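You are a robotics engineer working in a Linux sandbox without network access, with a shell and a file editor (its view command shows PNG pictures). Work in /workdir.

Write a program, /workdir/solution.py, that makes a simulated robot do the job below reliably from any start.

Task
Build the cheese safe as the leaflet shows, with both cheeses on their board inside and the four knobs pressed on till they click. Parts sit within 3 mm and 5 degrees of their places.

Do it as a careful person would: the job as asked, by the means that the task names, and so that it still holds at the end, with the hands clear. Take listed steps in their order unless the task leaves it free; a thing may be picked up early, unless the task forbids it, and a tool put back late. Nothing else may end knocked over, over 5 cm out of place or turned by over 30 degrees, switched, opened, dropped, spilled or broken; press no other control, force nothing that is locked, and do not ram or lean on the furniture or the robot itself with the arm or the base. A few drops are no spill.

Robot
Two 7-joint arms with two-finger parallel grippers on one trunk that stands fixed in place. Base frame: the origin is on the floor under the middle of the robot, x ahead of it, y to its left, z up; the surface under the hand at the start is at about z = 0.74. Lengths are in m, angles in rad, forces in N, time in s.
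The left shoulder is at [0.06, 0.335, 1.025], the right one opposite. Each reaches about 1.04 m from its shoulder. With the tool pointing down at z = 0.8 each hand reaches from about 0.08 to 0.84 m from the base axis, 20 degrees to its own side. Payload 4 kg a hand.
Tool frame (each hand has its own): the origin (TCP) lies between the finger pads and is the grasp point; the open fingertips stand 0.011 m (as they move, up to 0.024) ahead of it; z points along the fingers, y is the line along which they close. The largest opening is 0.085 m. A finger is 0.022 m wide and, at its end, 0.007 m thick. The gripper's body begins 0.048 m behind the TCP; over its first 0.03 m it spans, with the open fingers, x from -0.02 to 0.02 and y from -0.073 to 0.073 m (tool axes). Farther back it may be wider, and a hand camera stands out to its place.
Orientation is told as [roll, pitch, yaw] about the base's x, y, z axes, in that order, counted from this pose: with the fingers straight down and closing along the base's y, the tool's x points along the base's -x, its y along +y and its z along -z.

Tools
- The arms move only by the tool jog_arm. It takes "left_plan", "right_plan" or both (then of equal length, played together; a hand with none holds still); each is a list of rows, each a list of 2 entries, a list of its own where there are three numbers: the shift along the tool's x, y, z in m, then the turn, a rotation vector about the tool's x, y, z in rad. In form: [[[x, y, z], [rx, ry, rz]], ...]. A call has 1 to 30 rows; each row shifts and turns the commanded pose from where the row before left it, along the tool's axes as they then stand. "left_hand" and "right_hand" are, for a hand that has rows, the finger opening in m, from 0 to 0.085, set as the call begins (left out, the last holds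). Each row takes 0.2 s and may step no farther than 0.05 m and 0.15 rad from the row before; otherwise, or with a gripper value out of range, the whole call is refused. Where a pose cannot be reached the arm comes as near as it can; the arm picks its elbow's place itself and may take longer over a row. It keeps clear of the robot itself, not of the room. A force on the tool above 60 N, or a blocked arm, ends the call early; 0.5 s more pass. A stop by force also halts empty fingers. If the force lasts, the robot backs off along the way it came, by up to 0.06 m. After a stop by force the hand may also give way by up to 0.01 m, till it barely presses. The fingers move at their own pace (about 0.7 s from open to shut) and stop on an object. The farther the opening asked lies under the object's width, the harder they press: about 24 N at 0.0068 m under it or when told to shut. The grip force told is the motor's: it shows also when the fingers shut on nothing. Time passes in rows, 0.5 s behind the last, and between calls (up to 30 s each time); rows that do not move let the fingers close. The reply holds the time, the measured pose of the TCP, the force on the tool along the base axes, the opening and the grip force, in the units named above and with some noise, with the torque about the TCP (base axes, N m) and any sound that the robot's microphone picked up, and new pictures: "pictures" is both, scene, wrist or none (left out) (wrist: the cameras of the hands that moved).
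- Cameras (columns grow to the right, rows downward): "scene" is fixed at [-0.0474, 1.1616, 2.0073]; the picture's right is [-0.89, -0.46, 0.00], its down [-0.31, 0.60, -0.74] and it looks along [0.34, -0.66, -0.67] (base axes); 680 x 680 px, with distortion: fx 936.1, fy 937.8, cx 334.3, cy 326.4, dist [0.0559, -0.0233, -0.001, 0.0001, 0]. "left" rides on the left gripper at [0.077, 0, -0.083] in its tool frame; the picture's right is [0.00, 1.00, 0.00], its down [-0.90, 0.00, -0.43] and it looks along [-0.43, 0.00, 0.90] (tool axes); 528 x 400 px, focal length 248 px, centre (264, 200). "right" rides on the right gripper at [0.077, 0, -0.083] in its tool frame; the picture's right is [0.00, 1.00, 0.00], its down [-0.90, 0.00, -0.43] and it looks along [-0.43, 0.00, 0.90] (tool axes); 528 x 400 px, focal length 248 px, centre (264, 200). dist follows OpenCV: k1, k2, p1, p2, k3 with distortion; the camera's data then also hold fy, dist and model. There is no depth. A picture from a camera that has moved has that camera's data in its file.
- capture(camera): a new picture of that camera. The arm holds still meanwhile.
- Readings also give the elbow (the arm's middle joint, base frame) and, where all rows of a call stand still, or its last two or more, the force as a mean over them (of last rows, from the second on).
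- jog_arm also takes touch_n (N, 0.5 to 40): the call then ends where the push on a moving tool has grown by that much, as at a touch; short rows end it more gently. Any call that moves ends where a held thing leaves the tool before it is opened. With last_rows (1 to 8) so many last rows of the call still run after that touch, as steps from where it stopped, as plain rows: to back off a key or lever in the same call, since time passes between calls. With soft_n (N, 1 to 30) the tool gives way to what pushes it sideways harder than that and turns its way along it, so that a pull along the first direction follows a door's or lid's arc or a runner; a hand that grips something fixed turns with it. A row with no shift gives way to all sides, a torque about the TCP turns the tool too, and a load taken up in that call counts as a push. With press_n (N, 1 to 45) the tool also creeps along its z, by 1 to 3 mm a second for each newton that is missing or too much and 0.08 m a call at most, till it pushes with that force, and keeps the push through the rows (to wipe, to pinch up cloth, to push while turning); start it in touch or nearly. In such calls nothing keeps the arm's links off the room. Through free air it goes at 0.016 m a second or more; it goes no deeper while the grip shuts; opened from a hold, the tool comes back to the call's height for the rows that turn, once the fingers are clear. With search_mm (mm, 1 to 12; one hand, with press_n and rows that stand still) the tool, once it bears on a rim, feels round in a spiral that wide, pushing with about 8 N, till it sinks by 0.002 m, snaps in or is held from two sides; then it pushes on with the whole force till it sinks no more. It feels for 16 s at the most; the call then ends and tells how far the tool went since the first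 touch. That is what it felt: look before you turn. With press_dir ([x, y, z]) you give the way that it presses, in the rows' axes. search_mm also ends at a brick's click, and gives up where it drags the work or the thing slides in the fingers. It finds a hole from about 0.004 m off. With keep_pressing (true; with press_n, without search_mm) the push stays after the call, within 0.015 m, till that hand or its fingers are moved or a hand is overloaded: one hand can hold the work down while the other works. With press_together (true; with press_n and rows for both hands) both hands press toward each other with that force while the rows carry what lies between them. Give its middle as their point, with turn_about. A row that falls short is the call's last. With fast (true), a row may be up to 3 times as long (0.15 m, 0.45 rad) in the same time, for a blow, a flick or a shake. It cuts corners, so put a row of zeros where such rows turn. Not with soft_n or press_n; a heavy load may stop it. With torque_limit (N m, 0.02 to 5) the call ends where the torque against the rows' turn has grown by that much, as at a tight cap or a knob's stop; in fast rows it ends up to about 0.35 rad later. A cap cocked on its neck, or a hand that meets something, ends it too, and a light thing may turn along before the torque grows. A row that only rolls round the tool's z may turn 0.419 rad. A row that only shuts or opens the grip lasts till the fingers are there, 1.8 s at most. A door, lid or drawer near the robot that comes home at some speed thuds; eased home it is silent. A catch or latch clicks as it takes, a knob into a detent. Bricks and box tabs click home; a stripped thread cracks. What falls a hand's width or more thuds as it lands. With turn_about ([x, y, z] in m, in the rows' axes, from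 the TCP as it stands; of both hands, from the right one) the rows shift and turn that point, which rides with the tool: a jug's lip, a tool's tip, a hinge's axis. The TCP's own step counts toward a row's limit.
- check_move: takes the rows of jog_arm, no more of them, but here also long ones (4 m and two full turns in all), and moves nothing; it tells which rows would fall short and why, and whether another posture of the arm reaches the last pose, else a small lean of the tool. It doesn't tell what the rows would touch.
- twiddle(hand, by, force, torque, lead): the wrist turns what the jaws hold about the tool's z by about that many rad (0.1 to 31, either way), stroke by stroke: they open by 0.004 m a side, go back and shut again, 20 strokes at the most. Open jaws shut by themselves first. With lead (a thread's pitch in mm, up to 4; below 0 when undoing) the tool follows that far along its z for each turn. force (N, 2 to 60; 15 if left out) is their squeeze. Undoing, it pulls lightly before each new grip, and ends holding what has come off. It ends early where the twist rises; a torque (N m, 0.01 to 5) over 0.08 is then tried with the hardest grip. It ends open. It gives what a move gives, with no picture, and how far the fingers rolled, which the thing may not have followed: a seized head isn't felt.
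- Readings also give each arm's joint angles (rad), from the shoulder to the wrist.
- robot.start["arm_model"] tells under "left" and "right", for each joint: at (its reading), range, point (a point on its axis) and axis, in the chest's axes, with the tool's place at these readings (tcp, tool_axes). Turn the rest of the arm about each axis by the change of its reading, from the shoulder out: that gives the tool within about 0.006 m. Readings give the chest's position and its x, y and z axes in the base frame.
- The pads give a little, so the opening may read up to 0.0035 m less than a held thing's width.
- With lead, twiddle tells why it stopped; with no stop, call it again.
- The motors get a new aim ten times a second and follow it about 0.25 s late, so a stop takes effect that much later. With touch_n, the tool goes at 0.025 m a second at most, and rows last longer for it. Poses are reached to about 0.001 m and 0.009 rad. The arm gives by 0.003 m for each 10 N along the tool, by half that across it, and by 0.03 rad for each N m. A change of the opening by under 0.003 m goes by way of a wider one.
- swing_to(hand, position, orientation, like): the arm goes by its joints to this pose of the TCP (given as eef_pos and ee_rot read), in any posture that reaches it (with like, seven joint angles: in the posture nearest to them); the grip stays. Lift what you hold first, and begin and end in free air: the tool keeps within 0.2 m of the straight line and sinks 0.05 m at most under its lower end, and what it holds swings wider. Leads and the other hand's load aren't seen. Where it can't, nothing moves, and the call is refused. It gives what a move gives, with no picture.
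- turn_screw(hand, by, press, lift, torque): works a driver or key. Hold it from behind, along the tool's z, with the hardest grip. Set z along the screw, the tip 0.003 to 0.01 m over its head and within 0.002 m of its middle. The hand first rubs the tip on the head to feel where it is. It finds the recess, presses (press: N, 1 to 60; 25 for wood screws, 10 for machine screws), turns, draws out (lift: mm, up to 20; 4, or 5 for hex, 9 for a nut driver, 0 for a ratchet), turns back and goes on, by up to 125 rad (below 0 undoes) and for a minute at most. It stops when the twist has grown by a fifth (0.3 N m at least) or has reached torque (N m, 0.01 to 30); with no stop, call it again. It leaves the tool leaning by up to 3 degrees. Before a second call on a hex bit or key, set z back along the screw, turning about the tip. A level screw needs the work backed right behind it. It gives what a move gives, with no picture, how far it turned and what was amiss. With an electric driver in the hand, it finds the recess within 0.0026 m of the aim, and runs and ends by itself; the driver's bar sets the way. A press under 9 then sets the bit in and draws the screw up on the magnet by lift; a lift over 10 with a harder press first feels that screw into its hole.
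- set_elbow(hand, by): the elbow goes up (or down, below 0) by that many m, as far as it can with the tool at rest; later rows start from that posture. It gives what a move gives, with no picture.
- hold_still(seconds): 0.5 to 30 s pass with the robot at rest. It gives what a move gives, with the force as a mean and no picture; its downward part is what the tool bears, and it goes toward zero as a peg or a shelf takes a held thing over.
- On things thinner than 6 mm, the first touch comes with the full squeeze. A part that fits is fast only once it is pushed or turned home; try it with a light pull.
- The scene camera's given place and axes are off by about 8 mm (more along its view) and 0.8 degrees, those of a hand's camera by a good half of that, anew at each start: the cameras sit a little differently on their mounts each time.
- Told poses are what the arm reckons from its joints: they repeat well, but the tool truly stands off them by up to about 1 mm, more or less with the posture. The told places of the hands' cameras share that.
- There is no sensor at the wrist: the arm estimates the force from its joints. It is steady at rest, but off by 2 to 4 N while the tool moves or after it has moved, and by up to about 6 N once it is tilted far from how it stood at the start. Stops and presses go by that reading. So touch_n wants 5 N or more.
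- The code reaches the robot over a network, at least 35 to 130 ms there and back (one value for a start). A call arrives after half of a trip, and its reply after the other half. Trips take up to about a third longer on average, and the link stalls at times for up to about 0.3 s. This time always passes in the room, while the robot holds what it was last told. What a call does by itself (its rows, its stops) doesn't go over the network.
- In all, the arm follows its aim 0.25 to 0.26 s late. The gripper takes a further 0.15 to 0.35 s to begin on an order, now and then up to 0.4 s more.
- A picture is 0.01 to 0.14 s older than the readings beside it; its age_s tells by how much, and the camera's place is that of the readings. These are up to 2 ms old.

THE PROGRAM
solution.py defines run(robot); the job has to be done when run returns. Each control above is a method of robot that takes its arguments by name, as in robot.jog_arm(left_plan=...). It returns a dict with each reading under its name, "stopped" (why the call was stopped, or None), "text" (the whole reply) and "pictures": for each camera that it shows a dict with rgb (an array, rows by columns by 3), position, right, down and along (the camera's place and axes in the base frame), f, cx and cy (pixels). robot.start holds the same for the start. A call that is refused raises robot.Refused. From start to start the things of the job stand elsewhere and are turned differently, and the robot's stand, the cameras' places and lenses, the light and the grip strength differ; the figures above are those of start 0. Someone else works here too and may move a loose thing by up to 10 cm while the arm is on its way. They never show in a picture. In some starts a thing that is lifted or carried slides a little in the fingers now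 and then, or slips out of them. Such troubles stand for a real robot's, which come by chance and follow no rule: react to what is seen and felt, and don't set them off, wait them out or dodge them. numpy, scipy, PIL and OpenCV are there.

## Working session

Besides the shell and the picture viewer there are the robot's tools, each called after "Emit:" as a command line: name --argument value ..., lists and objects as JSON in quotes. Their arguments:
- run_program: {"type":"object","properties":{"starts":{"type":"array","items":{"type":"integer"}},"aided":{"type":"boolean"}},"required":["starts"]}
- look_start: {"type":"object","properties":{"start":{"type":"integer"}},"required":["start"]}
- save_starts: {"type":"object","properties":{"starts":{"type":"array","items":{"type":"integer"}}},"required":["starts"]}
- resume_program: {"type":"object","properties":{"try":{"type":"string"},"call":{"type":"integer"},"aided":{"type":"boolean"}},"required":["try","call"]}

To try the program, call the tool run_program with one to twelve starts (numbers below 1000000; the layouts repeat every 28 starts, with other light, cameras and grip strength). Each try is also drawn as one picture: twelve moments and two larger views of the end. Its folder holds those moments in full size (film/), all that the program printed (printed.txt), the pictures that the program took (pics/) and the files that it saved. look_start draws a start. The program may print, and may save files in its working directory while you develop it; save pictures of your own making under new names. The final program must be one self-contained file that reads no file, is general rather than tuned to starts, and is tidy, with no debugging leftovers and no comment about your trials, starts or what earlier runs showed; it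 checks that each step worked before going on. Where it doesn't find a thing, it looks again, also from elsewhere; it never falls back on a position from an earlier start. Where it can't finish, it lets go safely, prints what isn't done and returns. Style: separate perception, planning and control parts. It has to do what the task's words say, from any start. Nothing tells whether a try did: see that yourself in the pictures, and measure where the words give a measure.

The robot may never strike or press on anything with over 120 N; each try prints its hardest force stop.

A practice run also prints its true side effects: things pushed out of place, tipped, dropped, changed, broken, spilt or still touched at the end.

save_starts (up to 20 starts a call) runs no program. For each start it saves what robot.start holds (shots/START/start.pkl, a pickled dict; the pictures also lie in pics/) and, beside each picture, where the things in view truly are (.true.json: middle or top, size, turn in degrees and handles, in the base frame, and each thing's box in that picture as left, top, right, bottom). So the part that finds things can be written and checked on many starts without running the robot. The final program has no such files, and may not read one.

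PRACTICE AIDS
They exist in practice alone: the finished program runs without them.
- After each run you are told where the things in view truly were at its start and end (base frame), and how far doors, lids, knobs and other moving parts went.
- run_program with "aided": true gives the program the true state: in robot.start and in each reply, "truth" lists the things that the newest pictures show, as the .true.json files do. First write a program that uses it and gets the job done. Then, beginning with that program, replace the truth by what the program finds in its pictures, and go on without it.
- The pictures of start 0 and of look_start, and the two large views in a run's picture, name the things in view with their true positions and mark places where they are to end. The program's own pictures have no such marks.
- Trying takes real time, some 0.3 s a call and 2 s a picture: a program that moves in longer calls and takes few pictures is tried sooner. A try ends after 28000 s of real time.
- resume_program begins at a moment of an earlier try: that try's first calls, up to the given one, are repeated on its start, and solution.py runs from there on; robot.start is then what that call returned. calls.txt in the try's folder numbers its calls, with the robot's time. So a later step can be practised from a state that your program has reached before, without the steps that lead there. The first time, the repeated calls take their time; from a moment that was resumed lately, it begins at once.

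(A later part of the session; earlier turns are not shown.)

Emit:
run_program --starts '[180,181,182,183,184,185,186,187,188,189,190,191]' --aided false

```text
start 180: the program ran to its end; ended at 979 s after 315 calls; force stops 0; side effects: none; picture: runs/033_start180/film.png
truly, at the start (base frame, m): cheese safe base middle [0.56, -0.168, 0.757], turned -9.0 degrees; corner post middle [0.506, 0.177, 0.811], turned -121.0 degrees; corner post middle [0.48, 0.135, 0.811], turned -121.0 degrees; corner post middle [0.454, 0.092, 0.811], turned -121.0 degrees; corner post middle [0.428, 0.049, 0.811], turned -121.0 degrees; short gauze panel middle [0.593, -0.37, 0.792], turned -89.0 degrees; short gauze panel middle [0.633, -0.37, 0.792], turned -89.0 degrees; long gauze panel middle [0.673, -0.369, 0.792], turned -89.0 degrees; long gauze panel middle [0.713, -0.369, 0.792], turned -89.0 degrees; cheese board middle [0.462, -0.343, 0.758], turned -6.0 degrees; small goat cheese middle [0.794, -0.496, 0.755], turned 16.0 degrees; small goat cheese middle [0.635, -0.504, 0.755], turned 5.0 degrees; cheese safe roof middle [0.645, 0.105, 0.761], turned -90.0 degrees; wooden knob middle [0.776, 0.117, 0.753], turned -170.0 degrees; wooden knob middle [0.697, 0.314, 0.753], turned -26.0 degrees; wooden knob middle [0.51, 0.302, 0.753], turned 152.0 degrees
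truly, at the end (base frame, m): cheese safe base middle [0.56, -0.168, 0.757], turned -9.0 degrees; corner post middle [0.63, -0.236, 0.816], turned 81.0 degrees; corner post middle [0.49, -0.1, 0.816], turned -99.0 degrees; corner post middle [0.472, -0.211, 0.817], turned -9.0 degrees; short gauze panel middle [0.481, -0.156, 0.813], turned 81.0 degrees; long gauze panel middle [0.551, -0.223, 0.813], turned -9.0 degrees; cheese board middle [0.561, -0.168, 0.787], turned -9.0 degrees; small goat cheese middle [0.526, -0.162, 0.793], turned 37.0 degrees; cheese safe roof middle [0.561, -0.168, 0.88], turned 171.0 degrees; wooden knob middle [0.648, -0.125, 0.882], turned -179.0 degrees; wooden knob middle [0.49, -0.1, 0.882], turned -66.0 degrees; wooden knob middle [0.63, -0.236, 0.882], turned 83.0 degrees; wooden knob middle [0.472, -0.211, 0.882], turned -171.0 degrees
the cheese isn't where it was; looking again
the cheese safe is built

start 181: the program ran to its end; ended at 851 s after 280 calls; force stops 0; side effects: none; picture: runs/033_start181/film.png
truly, at the start (base frame, m): cheese safe base middle [0.546, -0.145, 0.757], turned 137.0 degrees; corner post middle [0.471, 0.2, 0.811], turned -110.0 degrees; corner post middle [0.454, 0.153, 0.811], turned -110.0 degrees; corner post middle [0.437, 0.106, 0.811], turned -110.0 degrees; corner post middle [0.42, 0.059, 0.811], turned -110.0 degrees; short gauze panel middle [0.593, -0.387, 0.792], turned -109.0 degrees; short gauze panel middle [0.631, -0.4, 0.792], turned -109.0 degrees; long gauze panel middle [0.669, -0.413, 0.792], turned -109.0 degrees; long gauze panel middle [0.707, -0.426, 0.792], turned -109.0 degrees; cheese board middle [0.43, -0.37, 0.758], turned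 32.0 degrees; small goat cheese middle [0.526, -0.612, 0.755], turned -121.0 degrees; small goat cheese middle [0.493, -0.506, 0.755], turned 70.0 degrees; cheese safe roof middle [0.643, 0.137, 0.761], turned -85.0 degrees; wooden knob middle [0.558, 0.289, 0.753], turned -159.0 degrees; wooden knob middle [0.83, 0.255, 0.753], turned 68.0 degrees; wooden knob middle [0.504, 0.336, 0.753], turned 14.0 degrees
truly, at the end (base frame, m): cheese safe base middle [0.546, -0.145, 0.757], turned 137.0 degrees; corner post middle [0.567, -0.241, 0.816], turned 47.0 degrees; corner post middle [0.449, -0.132, 0.816], turned -43.0 degrees; short gauze panel middle [0.487, -0.091, 0.813], turned -133.0 degrees; long gauze panel middle [0.508, -0.186, 0.813], turned 137.0 degrees; cheese board middle [0.546, -0.145, 0.787], turned 138.0 degrees; small goat cheese middle [0.521, -0.121, 0.793], turned -118.0 degrees; cheese safe roof middle [0.546, -0.146, 0.88], turned -43.0 degrees; wooden knob middle [0.643, -0.158, 0.882], turned -156.0 degrees; wooden knob middle [0.449, -0.132, 0.882], turned 40.0 degrees; wooden knob middle [0.567, -0.241, 0.882], turned -29.0 degrees; wooden knob middle [0.525, -0.05, 0.882], turned -164.0 degrees
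the cheese safe is built

start 182: the program ran to its end; ended at 888 s after 279 calls; force stops 0; side effects: none; picture: runs/033_start182/film.png
truly, at the start (base frame, m): cheese safe base middle [0.553, 0.01, 0.757], turned -163.0 degrees; corner post middle [0.513, 0.31, 0.811], turned -100.0 degrees; corner post middle [0.504, 0.261, 0.811], turned -100.0 degrees; corner post middle [0.495, 0.212, 0.811], turned -100.0 degrees; corner post middle [0.486, 0.163, 0.811], turned -100.0 degrees; short gauze panel middle [0.615, -0.248, 0.792], turned -92.0 degrees; short gauze panel middle [0.655, -0.249, 0.792], turned -92.0 degrees; long gauze panel middle [0.695, -0.25, 0.792], turned -92.0 degrees; long gauze panel middle [0.735, -0.252, 0.792], turned -92.0 degrees; cheese board middle [0.49, -0.21, 0.758], turned 28.0 degrees; small goat cheese middle [0.481, -0.48, 0.755], turned 128.0 degrees; small goat cheese middle [0.514, -0.355, 0.755], turned -93.0 degrees; cheese safe roof middle [0.645, 0.255, 0.761], turned -90.0 degrees; wooden knob middle [0.777, 0.354, 0.753], turned 130.0 degrees; wooden knob middle [0.709, 0.403, 0.753], turned -73.0 degrees; wooden knob middle [0.777, 0.113, 0.753], turned 177.0 degrees
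truly, at the end (base frame, m): cheese safe base middle [0.553, 0.01, 0.757], turned -163.0 degrees; corner post middle [0.46, 0.041, 0.816], turned -73.0 degrees; corner post middle [0.492, -0.067, 0.816], turned 17.0 degrees; long gauze panel middle [0.538, 0.063, 0.813], turned -163.0 degrees; cheese board middle [0.553, 0.01, 0.787], turned 16.0 degrees; small goat cheese middle [0.52, 0.0, 0.793], turned -76.0 degrees; cheese safe roof middle [0.553, 0.01, 0.88], turned -163.0 degrees; wooden knob middle [0.492, -0.067, 0.882], turned 87.0 degrees; wooden knob middle [0.614, 0.087, 0.882], turned -86.0 degrees; wooden knob middle [0.46, 0.041, 0.882], turned 178.0 degrees
the cheese safe is built

start 183: the program ran to its end; ended at 970 s after 313 calls; force stops 0; side effects: none; picture: runs/033_start183/film.png
truly, at the start (base frame, m): cheese safe base middle [0.54, -0.134, 0.757], turned 179.0 degrees; corner post middle [0.539, 0.235, 0.811], turned -104.0 degrees; corner post middle [0.528, 0.187, 0.811], turned -104.0 degrees; corner post middle [0.516, 0.138, 0.811], turned -104.0 degrees; corner post middle [0.504, 0.09, 0.811], turned -104.0 degrees; short gauze panel middle [0.704, -0.302, 0.792], turned -88.0 degrees; short gauze panel middle [0.744, -0.301, 0.792], turned -88.0 degrees; long gauze panel middle [0.784, -0.299, 0.792], turned -88.0 degrees; long gauze panel middle [0.824, -0.298, 0.792], turned -88.0 degrees; cheese board middle [0.764, -0.109, 0.758], turned 93.0 degrees; small goat cheese middle [0.565, -0.519, 0.755], turned -94.0 degrees; small goat cheese middle [0.564, -0.33, 0.755], turned -118.0 degrees; cheese safe roof middle [0.691, 0.111, 0.761], turned -107.0 degrees; wooden knob middle [0.865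, 0.219, 0.753], turned 35.0 degrees; wooden knob middle [0.573, 0.36, 0.753], turned 81.0 degrees; wooden knob middle [0.562, 0.405, 0.753], turned 151.0 degrees
truly, at the end (base frame, m): cheese safe base middle [0.54, -0.134, 0.757], turned 179.0 degrees; corner post middle [0.459, -0.189, 0.816], turned -1.0 degrees; corner post middle [0.461, -0.077, 0.816], turned -91.0 degrees; corner post middle [0.621, -0.08, 0.816], turned 179.0 degrees; long gauze panel middle [0.541, -0.079, 0.813], turned 179.0 degrees; long gauze panel middle [0.539, -0.19, 0.813], turned 179.0 degrees; cheese board middle [0.541, -0.134, 0.787], turned 179.0 degrees; small goat cheese middle [0.574, -0.135, 0.793], turned -49.0 degrees; small goat cheese middle [0.507, -0.133, 0.793], turned -105.0 degrees; cheese safe roof middle [0.54, -0.134, 0.88], turned 179.0 degrees; wooden knob middle [0.459, -0.189, 0.882], turned -41.0 degrees; wooden knob middle [0.619, -0.192, 0.882], turned 21.0 degrees; wooden knob middle [0.461, -0.077, 0.882], turned 44.0 degrees; wooden knob middle [0.621, -0.08, 0.882], turned -99.0 degrees
the knob isn't where it was; looking again
the cheese safe is built

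start 184: the program ran to its end; ended at 792 s after 272 calls; force stops 0; side effects: none; picture: runs/033_start184/film.png
truly, at the start (base frame, m): cheese safe base middle [0.588, -0.182, 0.757], turned 14.0 degrees; corner post middle [0.445, 0.186, 0.811], turned -67.0 degrees; corner post middle [0.465, 0.14, 0.811], turned -67.0 degrees; corner post middle [0.484, 0.094, 0.811], turned -67.0 degrees; corner post middle [0.504, 0.048, 0.811], turned -67.0 degrees; short gauze panel middle [0.622, -0.425, 0.792], turned -82.0 degrees; short gauze panel middle [0.662, -0.419, 0.792], turned -82.0 degrees; long gauze panel middle [0.701, -0.414, 0.792], turned -82.0 degrees; long gauze panel middle [0.741, -0.409, 0.792], turned -82.0 degrees; cheese board middle [0.449, -0.417, 0.758], turned 54.0 degrees; small goat cheese middle [0.635, -0.587, 0.755], turned 83.0 degrees; small goat cheese middle [0.754, -0.169, 0.755], turned -105.0 degrees; cheese safe roof middle [0.636, 0.087, 0.761], turned -88.0 degrees; wooden knob middle [0.628, 0.238, 0.753], turned 176.0 degrees; wooden knob middle [0.694, 0.244, 0.753], turned 85.0 degrees; wooden knob middle [0.749, -0.011, 0.753], turned -16.0 degrees
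truly, at the end (base frame, m): cheese safe base middle [0.588, -0.182, 0.757], turned 14.0 degrees; corner post middle [0.679, -0.218, 0.817], turned 103.0 degrees; corner post middle [0.497, -0.147, 0.817], turned -76.0 degrees; corner post middle [0.523, -0.255, 0.816], turned 14.0 degrees; short gauze panel middle [0.51, -0.201, 0.813], turned 104.0 degrees; long gauze panel middle [0.601, -0.236, 0.813], turned 13.0 degrees; long gauze panel middle [0.575, -0.128, 0.813], turned 13.0 degrees; cheese board middle [0.588, -0.183, 0.787], turned 14.0 degrees; small goat cheese middle [0.555, -0.191, 0.793], turned -106.0 degrees; cheese safe roof middle [0.588, -0.182, 0.88], turned -166.0 degrees; wooden knob middle [0.523, -0.255, 0.882], turned 130.0 degrees; wooden knob middle [0.652, -0.109, 0.882], turned 53.0 degrees; wooden knob middle [0.679, -0.218, 0.882], turned -122.0 degrees; wooden knob middle [0.497, -0.147, 0.882], turned -110.0 degrees
the cheese safe is built

start 185: the program ran to its end; ended at 927 s after 311 calls; force stops 0; side effects: none; picture: runs/033_start185/film.png
truly, at the start (base frame, m): cheese safe base middle [0.709, -0.176, 0.757], turned 4.0 degrees; corner post middle [0.534, 0.129, 0.811], turned -90.0 degrees; corner post middle [0.534, 0.079, 0.811], turned -90.0 degrees; corner post middle [0.534, 0.029, 0.811], turned -90.0 degrees; corner post middle [0.534, -0.021, 0.811], turned -90.0 degrees; short gauze panel middle [0.62, -0.427, 0.792], turned -77.0 degrees; short gauze panel middle [0.659, -0.419, 0.792], turned -77.0 degrees; long gauze panel middle [0.698, -0.41, 0.792], turned -77.0 degrees; long gauze panel middle [0.737, -0.401, 0.792], turned -77.0 degrees; cheese board middle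 [0.528, -0.163, 0.758], turned 91.0 degrees; small goat cheese middle [0.737, -0.567, 0.755], turned -57.0 degrees; small goat cheese middle [0.831, -0.529, 0.755], turned -38.0 degrees; cheese safe roof middle [0.665, 0.074, 0.761], turned -93.0 degrees; wooden knob middle [0.76, 0.272, 0.753], turned -99.0 degrees; wooden knob middle [0.568, 0.216, 0.753], turned 15.0 degrees; wooden knob middle [0.785, -0.023, 0.753], turned -2.0 degrees
truly, at the end (base frame, m): cheese safe base middle [0.632, -0.195, 0.757], turned 4.0 degrees; corner post middle [0.548, -0.145, 0.816], turned -86.0 degrees; corner post middle [0.556, -0.257, 0.816], turned 4.0 degrees; short gauze panel middle [0.552, -0.201, 0.813], turned 94.0 degrees; long gauze panel middle [0.636, -0.251, 0.813], turned 4.0 degrees; cheese safe roof middle [0.632, -0.195, 0.88], turned -176.0 degrees; wooden knob middle [0.549, -0.145, 0.882], turned -140.0 degrees; wooden knob middle [0.716, -0.245, 0.882], turned -129.0 degrees; wooden knob middle [0.708, -0.134, 0.882], turned -43.0 degrees; wooden knob middle [0.556, -0.257, 0.882], turned -37.0 degrees
the knob isn't where it was; looking again
the cheese safe is built

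start 186: the program ran to its end; ended at 1118 s after 374 calls; force stops 0; side effects: none; picture: runs/033_start186/film.png
truly, at the start (base frame, m): cheese safe base middle [0.677, -0.069, 0.757], turned -88.0 degrees; corner post middle [0.52, 0.288, 0.811], turned -79.0 degrees; corner post middle [0.529, 0.239, 0.811], turned -79.0 degrees; corner post middle [0.539, 0.19, 0.811], turned -79.0 degrees; corner post middle [0.548, 0.141, 0.811], turned -79.0 degrees; short gauze panel middle [0.625, -0.283, 0.792], turned -95.0 degrees; short gauze panel middle [0.665, -0.286, 0.792], turned -95.0 degrees; long gauze panel middle [0.705, -0.29, 0.792], turned -95.0 degrees; long gauze panel middle [0.745, -0.293, 0.792], turned -95.0 degrees; cheese board middle [0.498, -0.229, 0.758], turned -33.0 degrees; small goat cheese middle [0.623, -0.456, 0.755], turned 47.0 degrees; small goat cheese middle [0.834, -0.409, 0.755], turned 145.0 degrees; cheese safe roof middle [0.756, 0.147, 0.761], turned 174.0 degrees; wooden knob middle [0.578, 0.463, 0.753], turned 2.0 degrees; wooden knob middle [0.612, 0.324, 0.753], turned 10.0 degrees; wooden knob middle [0.705, 0.266, 0.753], turned 32.0 degrees
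truly, at the end (base frame, m): cheese safe base middle [0.677, -0.069, 0.757], turned -88.0 degrees; corner post middle [0.619, 0.009, 0.816], turned -88.0 degrees; corner post middle [0.625, -0.151, 0.816], turned 2.0 degrees; long gauze panel middle [0.621, -0.071, 0.813], turned -88.0 degrees; cheese safe roof middle [0.678, -0.069, 0.88], turned 92.0 degrees; wooden knob middle [0.737, -0.146, 0.882], turned -88.0 degrees; wooden knob middle [0.625, -0.151, 0.882], turned -19.0 degrees; wooden knob middle [0.619, 0.009, 0.882], turned 34.0 degrees; wooden knob middle [0.731, 0.014, 0.882], turned -138.0 degrees
the cheese isn't where it was; looking again
the knob doesn't go in; trying again
the knob doesn't go in; trying again
the knob doesn't go in; trying again
the knob can't be put in; looking again
the cheese safe is built

start 187: the program ran to its end; ended at 927 s after 294 calls; force stops 0; side effects: none; picture: runs/033_start187/film.png
truly, at the start (base frame, m): cheese safe base middle [0.561, -0.161, 0.757], turned -78.0 degrees; corner post middle [0.506, 0.17, 0.811], turned -84.0 degrees; corner post middle [0.511, 0.121, 0.811], turned -84.0 degrees; corner post middle [0.517, 0.071, 0.811], turned -84.0 degrees; corner post middle [0.522, 0.021, 0.811], turned -84.0 degrees; short gauze panel middle [0.705, -0.371, 0.792], turned -90.0 degrees; short gauze panel middle [0.745, -0.371, 0.792], turned -90.0 degrees; long gauze panel middle [0.785, -0.371, 0.792], turned -90.0 degrees; long gauze panel middle [0.825, -0.37, 0.792], turned -90.0 degrees; cheese board middle [0.727, -0.556, 0.758], turned 71.0 degrees; small goat cheese middle [0.893, -0.439, 0.755], turned -25.0 degrees; small goat cheese middle [0.603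, -0.551, 0.755], turned -111.0 degrees; cheese safe roof middle [0.74, 0.11, 0.761], turned 112.0 degrees; wooden knob middle [0.64, 0.374, 0.753], turned -168.0 degrees; wooden knob middle [0.758, 0.321, 0.753], turned -28.0 degrees; wooden knob middle [0.588, 0.296, 0.753], turned 173.0 degrees
truly, at the end (base frame, m): cheese safe base middle [0.561, -0.161, 0.757], turned -78.0 degrees; corner post middle [0.491, -0.094, 0.817], turned -78.0 degrees; corner post middle [0.523, -0.251, 0.816], turned 12.0 degrees; short gauze panel middle [0.577, -0.239, 0.813], turned 12.0 degrees; long gauze panel middle [0.506, -0.173, 0.813], turned -78.0 degrees; cheese board middle [0.563, -0.161, 0.787], turned 102.0 degrees; small goat cheese middle [0.57, -0.194, 0.793], turned -9.0 degrees; cheese safe roof middle [0.562, -0.16, 0.88], turned 102.0 degrees; wooden knob middle [0.491, -0.094, 0.882], turned 114.0 degrees; wooden knob middle [0.6, -0.071, 0.882], turned -16.0 degrees; wooden knob middle [0.523, -0.251, 0.882], turned 110.0 degrees; wooden knob middle [0.632, -0.227, 0.882], turned -55.0 degrees
the cheese safe is built

start 188: the program ran to its end; ended at 810 s after 279 calls; force stops 0; side effects: none; picture: runs/033_start188/film.png
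truly, at the start (base frame, m): cheese safe base middle [0.6, -0.193, 0.757], turned -62.0 degrees; corner post middle [0.469, 0.157, 0.811], turned -89.0 degrees; corner post middle [0.47, 0.107, 0.811], turned -89.0 degrees; corner post middle [0.471, 0.057, 0.811], turned -89.0 degrees; corner post middle [0.471, 0.007, 0.811], turned -89.0 degrees; short gauze panel middle [0.571, -0.474, 0.792], turned -75.0 degrees; short gauze panel middle [0.609, -0.464, 0.792], turned -75.0 degrees; long gauze panel middle [0.648, -0.454, 0.792], turned -75.0 degrees; long gauze panel middle [0.687, -0.444, 0.792], turned -75.0 degrees; cheese board middle [0.475, -0.564, 0.758], turned 92.0 degrees; small goat cheese middle [0.712, -0.612, 0.755], turned -73.0 degrees; small goat cheese middle [0.611, -0.688, 0.755], turned 35.0 degrees; cheese safe roof middle [0.593, 0.077, 0.761], turned -93.0 degrees; wooden knob middle [0.841, 0.304, 0.753], turned -89.0 degrees; wooden knob middle [0.779, 0.102, 0.753], turned -40.0 degrees; wooden knob middle [0.843, 0.117, 0.753], turned 100.0 degrees
truly, at the end (base frame, m): cheese safe base middle [0.6, -0.193, 0.757], turned -62.0 degrees; corner post middle [0.513, -0.149, 0.817], turned -62.0 degrees; corner post middle [0.588, -0.29, 0.816], turned 28.0 degrees; long gauze panel middle [0.55, -0.22, 0.813], turned -62.0 degrees; cheese board middle [0.6, -0.192, 0.787], turned 118.0 degrees; cheese safe roof middle [0.6, -0.193, 0.88], turned -62.0 degrees; wooden knob middle [0.588, -0.29, 0.882], turned -151.0 degrees; wooden knob middle [0.686, -0.237, 0.882], turned -42.0 degrees; wooden knob middle [0.513, -0.149, 0.882], turned 69.0 degrees; wooden knob middle [0.612, -0.096, 0.882], turned 142.0 degrees; panel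 holder middle [0.629, -0.459, 0.754], turned -75.0 degrees
the cheese safe is built

start 189: the program ran to its end; ended at 813 s after 277 calls; force stops 0; side effects: none; picture: runs/033_start189/film.png
truly, at the start (base frame, m): cheese safe base middle [0.551, -0.202, 0.757], turned 10.0 degrees; corner post middle [0.437, 0.177, 0.811], turned -83.0 degrees; corner post middle [0.443, 0.128, 0.811], turned -83.0 degrees; corner post middle [0.45, 0.078, 0.811], turned -83.0 degrees; corner post middle [0.456, 0.028, 0.811], turned -83.0 degrees; short gauze panel middle [0.574, -0.412, 0.792], turned -93.0 degrees; short gauze panel middle [0.614, -0.414, 0.792], turned -93.0 degrees; long gauze panel middle [0.654, -0.416, 0.792], turned -93.0 degrees; long gauze panel middle [0.694, -0.418, 0.792], turned -93.0 degrees; cheese board middle [0.45, -0.483, 0.758], turned -169.0 degrees; small goat cheese middle [0.428, -0.386, 0.755], turned 106.0 degrees; small goat cheese middle [0.673, -0.558, 0.755], turned 108.0 degrees; cheese safe roof middle [0.626, 0.048, 0.761], turned -80.0 degrees; wooden knob middle [0.721, 0.285, 0.753], turned -38.0 degrees; wooden knob middle [0.485, 0.262, 0.753], turned -54.0 degrees; wooden knob middle [0.832, 0.122, 0.753], turned -164.0 degrees
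truly, at the end (base frame, m): cheese safe base middle [0.551, -0.202, 0.757], turned 10.0 degrees; corner post middle [0.639, -0.245, 0.817], turned 100.0 degrees; corner post middle [0.463, -0.161, 0.817], turned -80.0 degrees; corner post middle [0.481, -0.271, 0.816], turned 9.0 degrees; short gauze panel middle [0.63, -0.19, 0.813], turned 99.0 degrees; short gauze panel middle [0.472, -0.216, 0.813], turned 100.0 degrees; long gauze panel middle [0.56, -0.258, 0.813], turned 9.0 degrees; cheese board middle [0.552, -0.203, 0.787], turned -170.0 degrees; small goat cheese middle [0.585, -0.197, 0.793], turned 130.0 degrees; small goat cheese middle [0.518, -0.208, 0.793], turned -168.0 degrees; cheese safe roof middle [0.551, -0.203, 0.88], turned -171.0 degrees; wooden knob middle [0.481, -0.271, 0.882], turned -103.0 degrees; wooden knob middle [0.639, -0.245, 0.882], turned -90.0 degrees; wooden knob middle [0.463, -0.161, 0.882], turned 145.0 degrees; wooden knob middle [0.621, -0.134, 0.882], turned -94.0 degrees; panel holder middle [0.634, -0.415, 0.754], turned -93.0 degrees
the cheese safe is built

start 190: the program ran to its end; ended at 1006 s after 308 calls; force stops 0; side effects: none; picture: runs/033_start190/film.png
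truly, at the start (base frame, m): cheese safe base middle [0.585, -0.042, 0.757], turned 160.0 degrees; corner post middle [0.438, 0.315, 0.811], turned -80.0 degrees; corner post middle [0.446, 0.266, 0.811], turned -80.0 degrees; corner post middle [0.455, 0.217, 0.811], turned -80.0 degrees; corner post middle [0.464, 0.167, 0.811], turned -80.0 degrees; short gauze panel middle [0.599, -0.28, 0.792], turned -90.0 degrees; short gauze panel middle [0.639, -0.279, 0.792], turned -90.0 degrees; long gauze panel middle [0.679, -0.279, 0.792], turned -90.0 degrees; long gauze panel middle [0.719, -0.279, 0.792], turned -90.0 degrees; cheese board middle [0.539, -0.498, 0.758], turned 177.0 degrees; small goat cheese middle [0.469, -0.297, 0.755], turned -145.0 degrees; small goat cheese middle [0.682, -0.453, 0.755], turned -107.0 degrees; cheese safe roof middle [0.633, 0.239, 0.761], turned 2.0 degrees; wooden knob middle [0.411, 0.08, 0.753], turned 10.0 degrees; wooden knob middle [0.538, 0.354, 0.753], turned 17.0 degrees; wooden knob middle [0.477, 0.437, 0.753], turned -121.0 degrees
truly, at the end (base frame, m): cheese safe base middle [0.585, -0.042, 0.757], turned 160.0 degrees; corner post middle [0.49, -0.067, 0.817], turned -21.0 degrees; corner post middle [0.64, -0.123, 0.816], turned 70.0 degrees; long gauze panel middle [0.565, -0.095, 0.813], turned 160.0 degrees; small goat cheese middle [0.552, -0.031, 0.793], turned -98.0 degrees; cheese safe roof middle [0.584, -0.042, 0.88], turned -20.0 degrees; wooden knob middle [0.53, 0.038, 0.882], turned -171.0 degrees; wooden knob middle [0.49, -0.067, 0.882], turned 13.0 degrees
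the board isn't where it was; looking again
the cheese safe is built

start 191: the program ran to its end; ended at 916 s after 289 calls; force stops 0; side effects: none; picture: runs/033_start191/film.png
truly, at the start (base frame, m): cheese safe base middle [0.503, -0.153, 0.757], turned -88.0 degrees; corner post middle [0.555, 0.19, 0.811], turned -105.0 degrees; corner post middle [0.543, 0.141, 0.811], turned -105.0 degrees; corner post middle [0.53, 0.093, 0.811], turned -105.0 degrees; corner post middle [0.517, 0.045, 0.811], turned -105.0 degrees; short gauze panel middle [0.535, -0.435, 0.792], turned -63.0 degrees; short gauze panel middle [0.571, -0.417, 0.792], turned -63.0 degrees; long gauze panel middle [0.607, -0.399, 0.792], turned -63.0 degrees; long gauze panel middle [0.643, -0.381, 0.792], turned -63.0 degrees; cheese board middle [0.76, -0.228, 0.758], turned -84.0 degrees; small goat cheese middle [0.589, -0.564, 0.755], turned 118.0 degrees; small goat cheese middle [0.641, -0.159, 0.755], turned 18.0 degrees; cheese safe roof middle [0.794, 0.29, 0.761], turned -77.0 degrees; wooden knob middle [0.553, 0.256, 0.753], turned 167.0 degrees; wooden knob middle [0.48, 0.256, 0.753], turned -67.0 degrees; wooden knob middle [0.534, 0.315, 0.753], turned 81.0 degrees
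truly, at the end (base frame, m): cheese safe base middle [0.503, -0.153, 0.757], turned -88.0 degrees; corner post middle [0.445, -0.075, 0.817], turned -89.0 degrees; corner post middle [0.561, -0.231, 0.817], turned 92.0 degrees; corner post middle [0.557, -0.072, 0.816], turned -178.0 degrees; corner post middle [0.449, -0.234, 0.816], turned 1.0 degrees; short gauze panel middle [0.505, -0.233, 0.813], turned 2.0 degrees; short gauze panel middle [0.5, -0.074, 0.813], turned 2.0 degrees; long gauze panel middle [0.559, -0.151, 0.813], turned 91.0 degrees; long gauze panel middle [0.447, -0.155, 0.813], turned 92.0 degrees; cheese board middle [0.504, -0.152, 0.787], turned -89.0 degrees; small goat cheese middle [0.503, -0.119, 0.793], turned -136.0 degrees; small goat cheese middle [0.504, -0.186, 0.793], turned 80.0 degrees; cheese safe roof middle [0.503, -0.153, 0.88], turned -88.0 degrees; wooden knob middle [0.445, -0.075, 0.882], turned 153.0 degrees; wooden knob middle [0.561, -0.231, 0.882], turned -126.0 degrees; wooden knob middle [0.557, -0.072, 0.882], turned 68.0 degrees
the cheese safe is built
```

View /workdir/runs/033_start185/film.png

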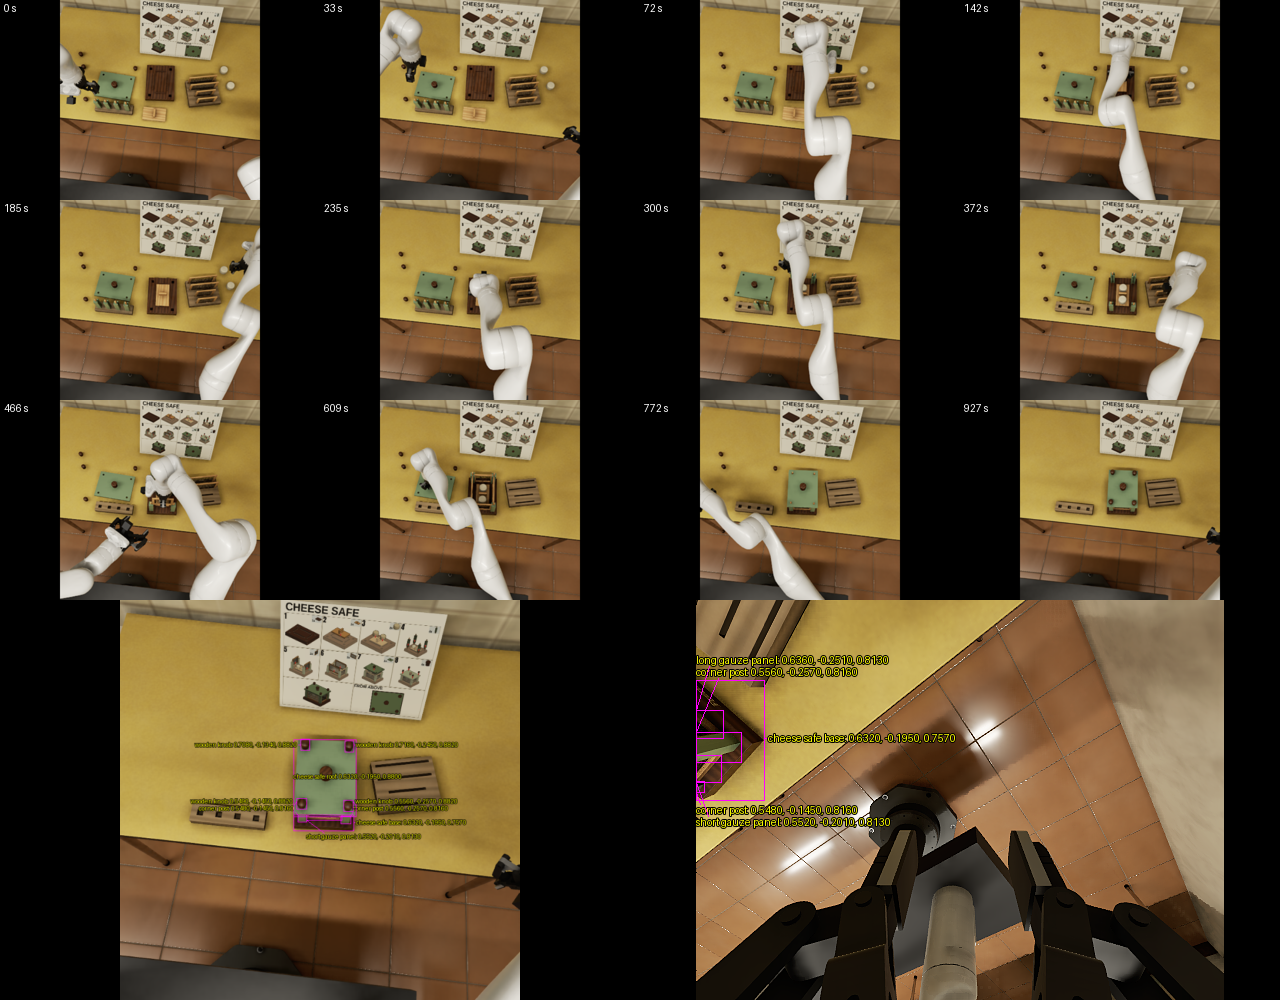

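View /workdir/runs/033_start186/film.png

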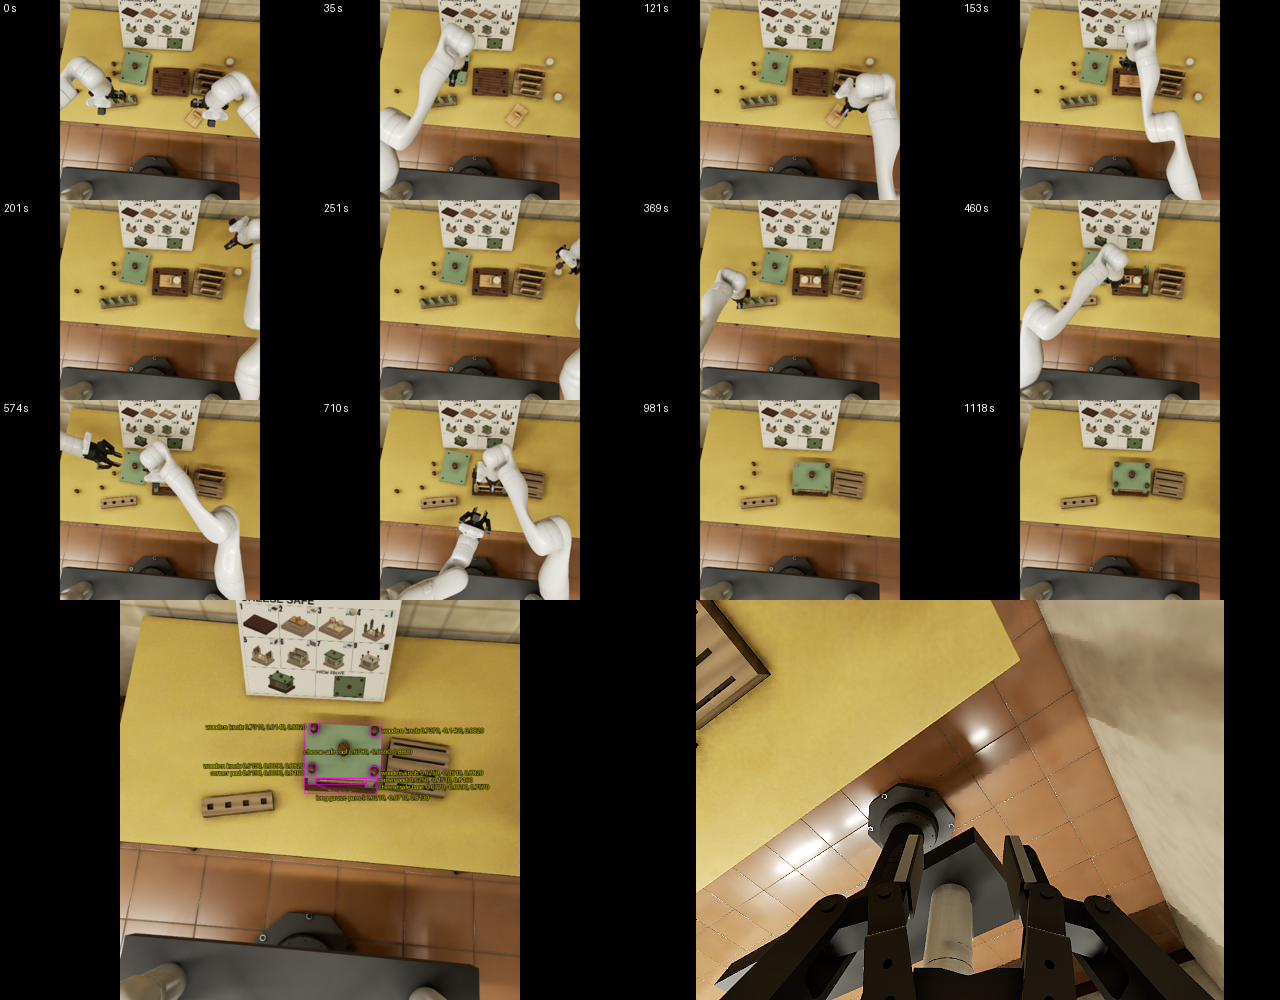

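```bash
cd /workdir; ls runs/033_start186 runs/033_start186/film; tail -110 runs/033_start186/calls.txt | cut -c1-220
```

```text
runs/033_start186:
calls.txt
film
film.png
pics
printed.txt
solution.py

runs/033_start186/film:
00_0s.png
01_35s.png
02_121s.png
03_153s.png
04_201s.png
05_251s.png
06_369s.png
07_460s.png
08_574s.png
09_710s.png
10_981s.png
11_1118s.png
265 805.9 s jog_arm
266 807.5 s jog_arm
267 808.8 s jog_arm
268 810.2 s jog_arm
269 811.6 s jog_arm
270 812.4 s jog_arm
271 813.6 s jog_arm
272 814.9 s jog_arm
273 821.3 s swing_to
274 822.3 s jog_arm
275 824.5 s jog_arm
276 825.5 s jog_arm
277 827.1 s jog_arm
278 828.1 s jog_arm
279 829.4 s jog_arm
280 830.8 s jog_arm
281 832.2 s jog_arm
282 833.0 s jog_arm
283 833.8 s jog_arm
284 835.1 s jog_arm
285 836.5 s jog_arm
286 837.5 s jog_arm
287 839.8 s jog_arm
288 840.7 s jog_arm
289 842.3 s jog_arm
290 843.3 s jog_arm
291 844.5 s jog_arm
292 845.9 s jog_arm
293 847.3 s jog_arm
294 848.1 s jog_arm
295 848.9 s jog_arm
296 850.2 s jog_arm
297 857.0 s swing_to
298 863.2 s jog_arm
299 865.3 s jog_arm
300 866.9 s jog_arm
301 867.9 s jog_arm
302 868.9 s jog_arm
303 869.9 s jog_arm
304 870.9 s jog_arm
305 873.1 s jog_arm
306 874.5 s jog_arm
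307 878.7 s jog_arm
308 880.4 s jog_arm
309 883.6 s jog_arm
310 885.3 s jog_arm
311 890.9 s jog_arm
312 892.6 s jog_arm
313 894.0 s jog_arm
314 906.8 s swing_to
315 908.2 s jog_arm
316 911.4 s jog_arm
317 924.4 s jog_arm
318 929.7 s swing_to
319 935.2 s jog_arm
320 946.6 s jog_arm
321 947.5 s jog_arm
322 949.4 s jog_arm
323 951.8 s jog_arm
324 953.6 s jog_arm
325 959.8 s jog_arm
326 962.1 s jog_arm
327 964.0 s jog_arm
328 966.1 s jog_arm
329 968.3 s jog_arm
330 969.7 s jog_arm
331 977.3 s jog_arm
332 981.0 s swing_to
333 985.5 s jog_arm
334 996.9 s jog_arm
335 997.9 s jog_arm
336 999.8 s jog_arm
337 1000.8 s jog_arm
338 1003.2 s jog_arm
339 1005.0 s jog_arm
340 1010.3 s jog_arm
341 1012.5 s jog_arm
342 1014.4 s jog_arm
343 1016.5 s jog_arm
344 1018.5 s jog_arm
345 1019.9 s jog_arm
346 1033.1 s jog_arm
347 1039.4 s jog_arm
348 1040.2 s jog_arm
349 1042.1 s jog_arm
350 1044.3 s jog_arm
351 1046.1 s jog_arm
352 1052.9 s jog_arm
353 1054.2 s jog_arm
354 1056.5 s jog_arm
355 1058.3 s jog_arm
356 1060.3 s jog_arm
357 1062.3 s jog_arm
358 1063.7 s jog_arm
359 1083.0 s jog_arm
360 1090.1 s jog_arm
361 1090.9 s jog_arm
362 1092.8 s jog_arm
363 1093.8 s jog_arm
364 1096.2 s jog_arm
365 1098.0 s jog_arm
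366 1103.2 s jog_arm
367 1105.5 s jog_arm
368 1107.0 s jog_arm
369 1108.3 s jog_arm
370 1109.9 s jog_arm
371 1112.1 s jog_arm
372 1113.5 s jog_arm
373 1114.5 s jog_arm
374 1118.2 s swing_to
```

```bash
cd /workdir; ls runs/033_start186/pics | grep png | tail -60 | tr '\n' ' '; cat dev/t_v.py; cat dev/t_k.py; sed -n 245,266p runs/033_start186/calls.txt; cat runs/033_start186/pics/$(ls runs/033_start186/pics | grep json | tail -1)
```

```text
286_left.png 289_left.png 292_left.png 293_left.png 294_left.png 297_left.png 299_left.png 301_left.png 306_left.png 307_left.png 308_left.png 312_left.png 314_left.png 316_right.png 317_left.png 318_right.png 319_left.png 320_right.png 325_left.png 326_right.png 328_left.png 329_right.png 330_left.png 331_right.png 332_left.png 333_right.png 337_left.png 338_right.png 341_left.png 342_left.png 343_left.png 349_left.png 352_left.png 354_left.png 356_left.png 360_left.png 365_right.png 367_right.png 370_right.png 371_right.png 372_right.png 375_right.png 380_left.png 382_left.png 386_left.png 387_left.png 388_left.png 391_left.png 394_left.png 396_left.png 400_left.png 401_left.png 402_left.png 405_left.png 407_left.png 410_left.png 414_left.png 415_left.png 416_left.png 420_left.png import sys
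from lib import *
run=sys.argv[1]; ns=list(map(int,sys.argv[2:]))
P={s['n']:s for s in pics(run)}
ims=[(255*(P[n]['pic']['rgb']/255)**0.7).astype(np.uint8) for n in ns]
for n,im in zip(ns,ims): cv2.putText(im,str(n),(5,20),0,0.7,(255,0,0),2)
while len(ims)%2: ims.append(np.zeros_like(ims[0]))
im=np.vstack([np.hstack(ims[i:i+2]) for i in range(0,len(ims),2)])
cv2.imwrite('a.png',im[...,::-1])
import sys
from lib import *
np.set_printoptions(precision=1,suppress=True)
run=sys.argv[1]; P,F=run_data(run)
for n in map(int,sys.argv[2:]):
    for f in F:
        if f['n']==n:
            name,p=f['things'][0]; q=f['change']@p
            if name=='knob': print(n,'knob foot',q[:3,3]*1e3,'tilt',round(tilt_of(q)/DEG,1))
            if name=='base': print(n,'base',q[:3,3]*1e3,round(yaw_of(q)/DEG,2),'corners',[apply(q,np.r_[c,0]*MM)[:2]*1e3 for c in CORNERS])
245 742.2 s jog_arm
246 749.4 s jog_arm
247 750.5 s jog_arm
248 752.5 s jog_arm
249 755.0 s jog_arm
250 756.8 s jog_arm
251 762.0 s jog_arm
252 764.4 s jog_arm
253 766.4 s jog_arm
254 769.0 s jog_arm
255 771.2 s jog_arm
256 772.8 s jog_arm
257 780.1 s jog_arm
258 786.7 s jog_arm
259 787.5 s jog_arm
260 789.2 s jog_arm
261 791.6 s jog_arm
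262 793.4 s jog_arm
263 800.1 s jog_arm
264 803.7 s jog_arm
265 805.9 s jog_arm
266 807.5 s jog_arm
{"position": [0.6918, 0.0128, 1.0355], "right": [0.0363, -0.9993, 0.0073], "down": [-0.9093, -0.03, 0.4151], "along": [-0.4146, -0.0218, -0.9098], "f": 247.6, "cx": 264.0, "cy": 200.0, "age_s": 0.085}
```

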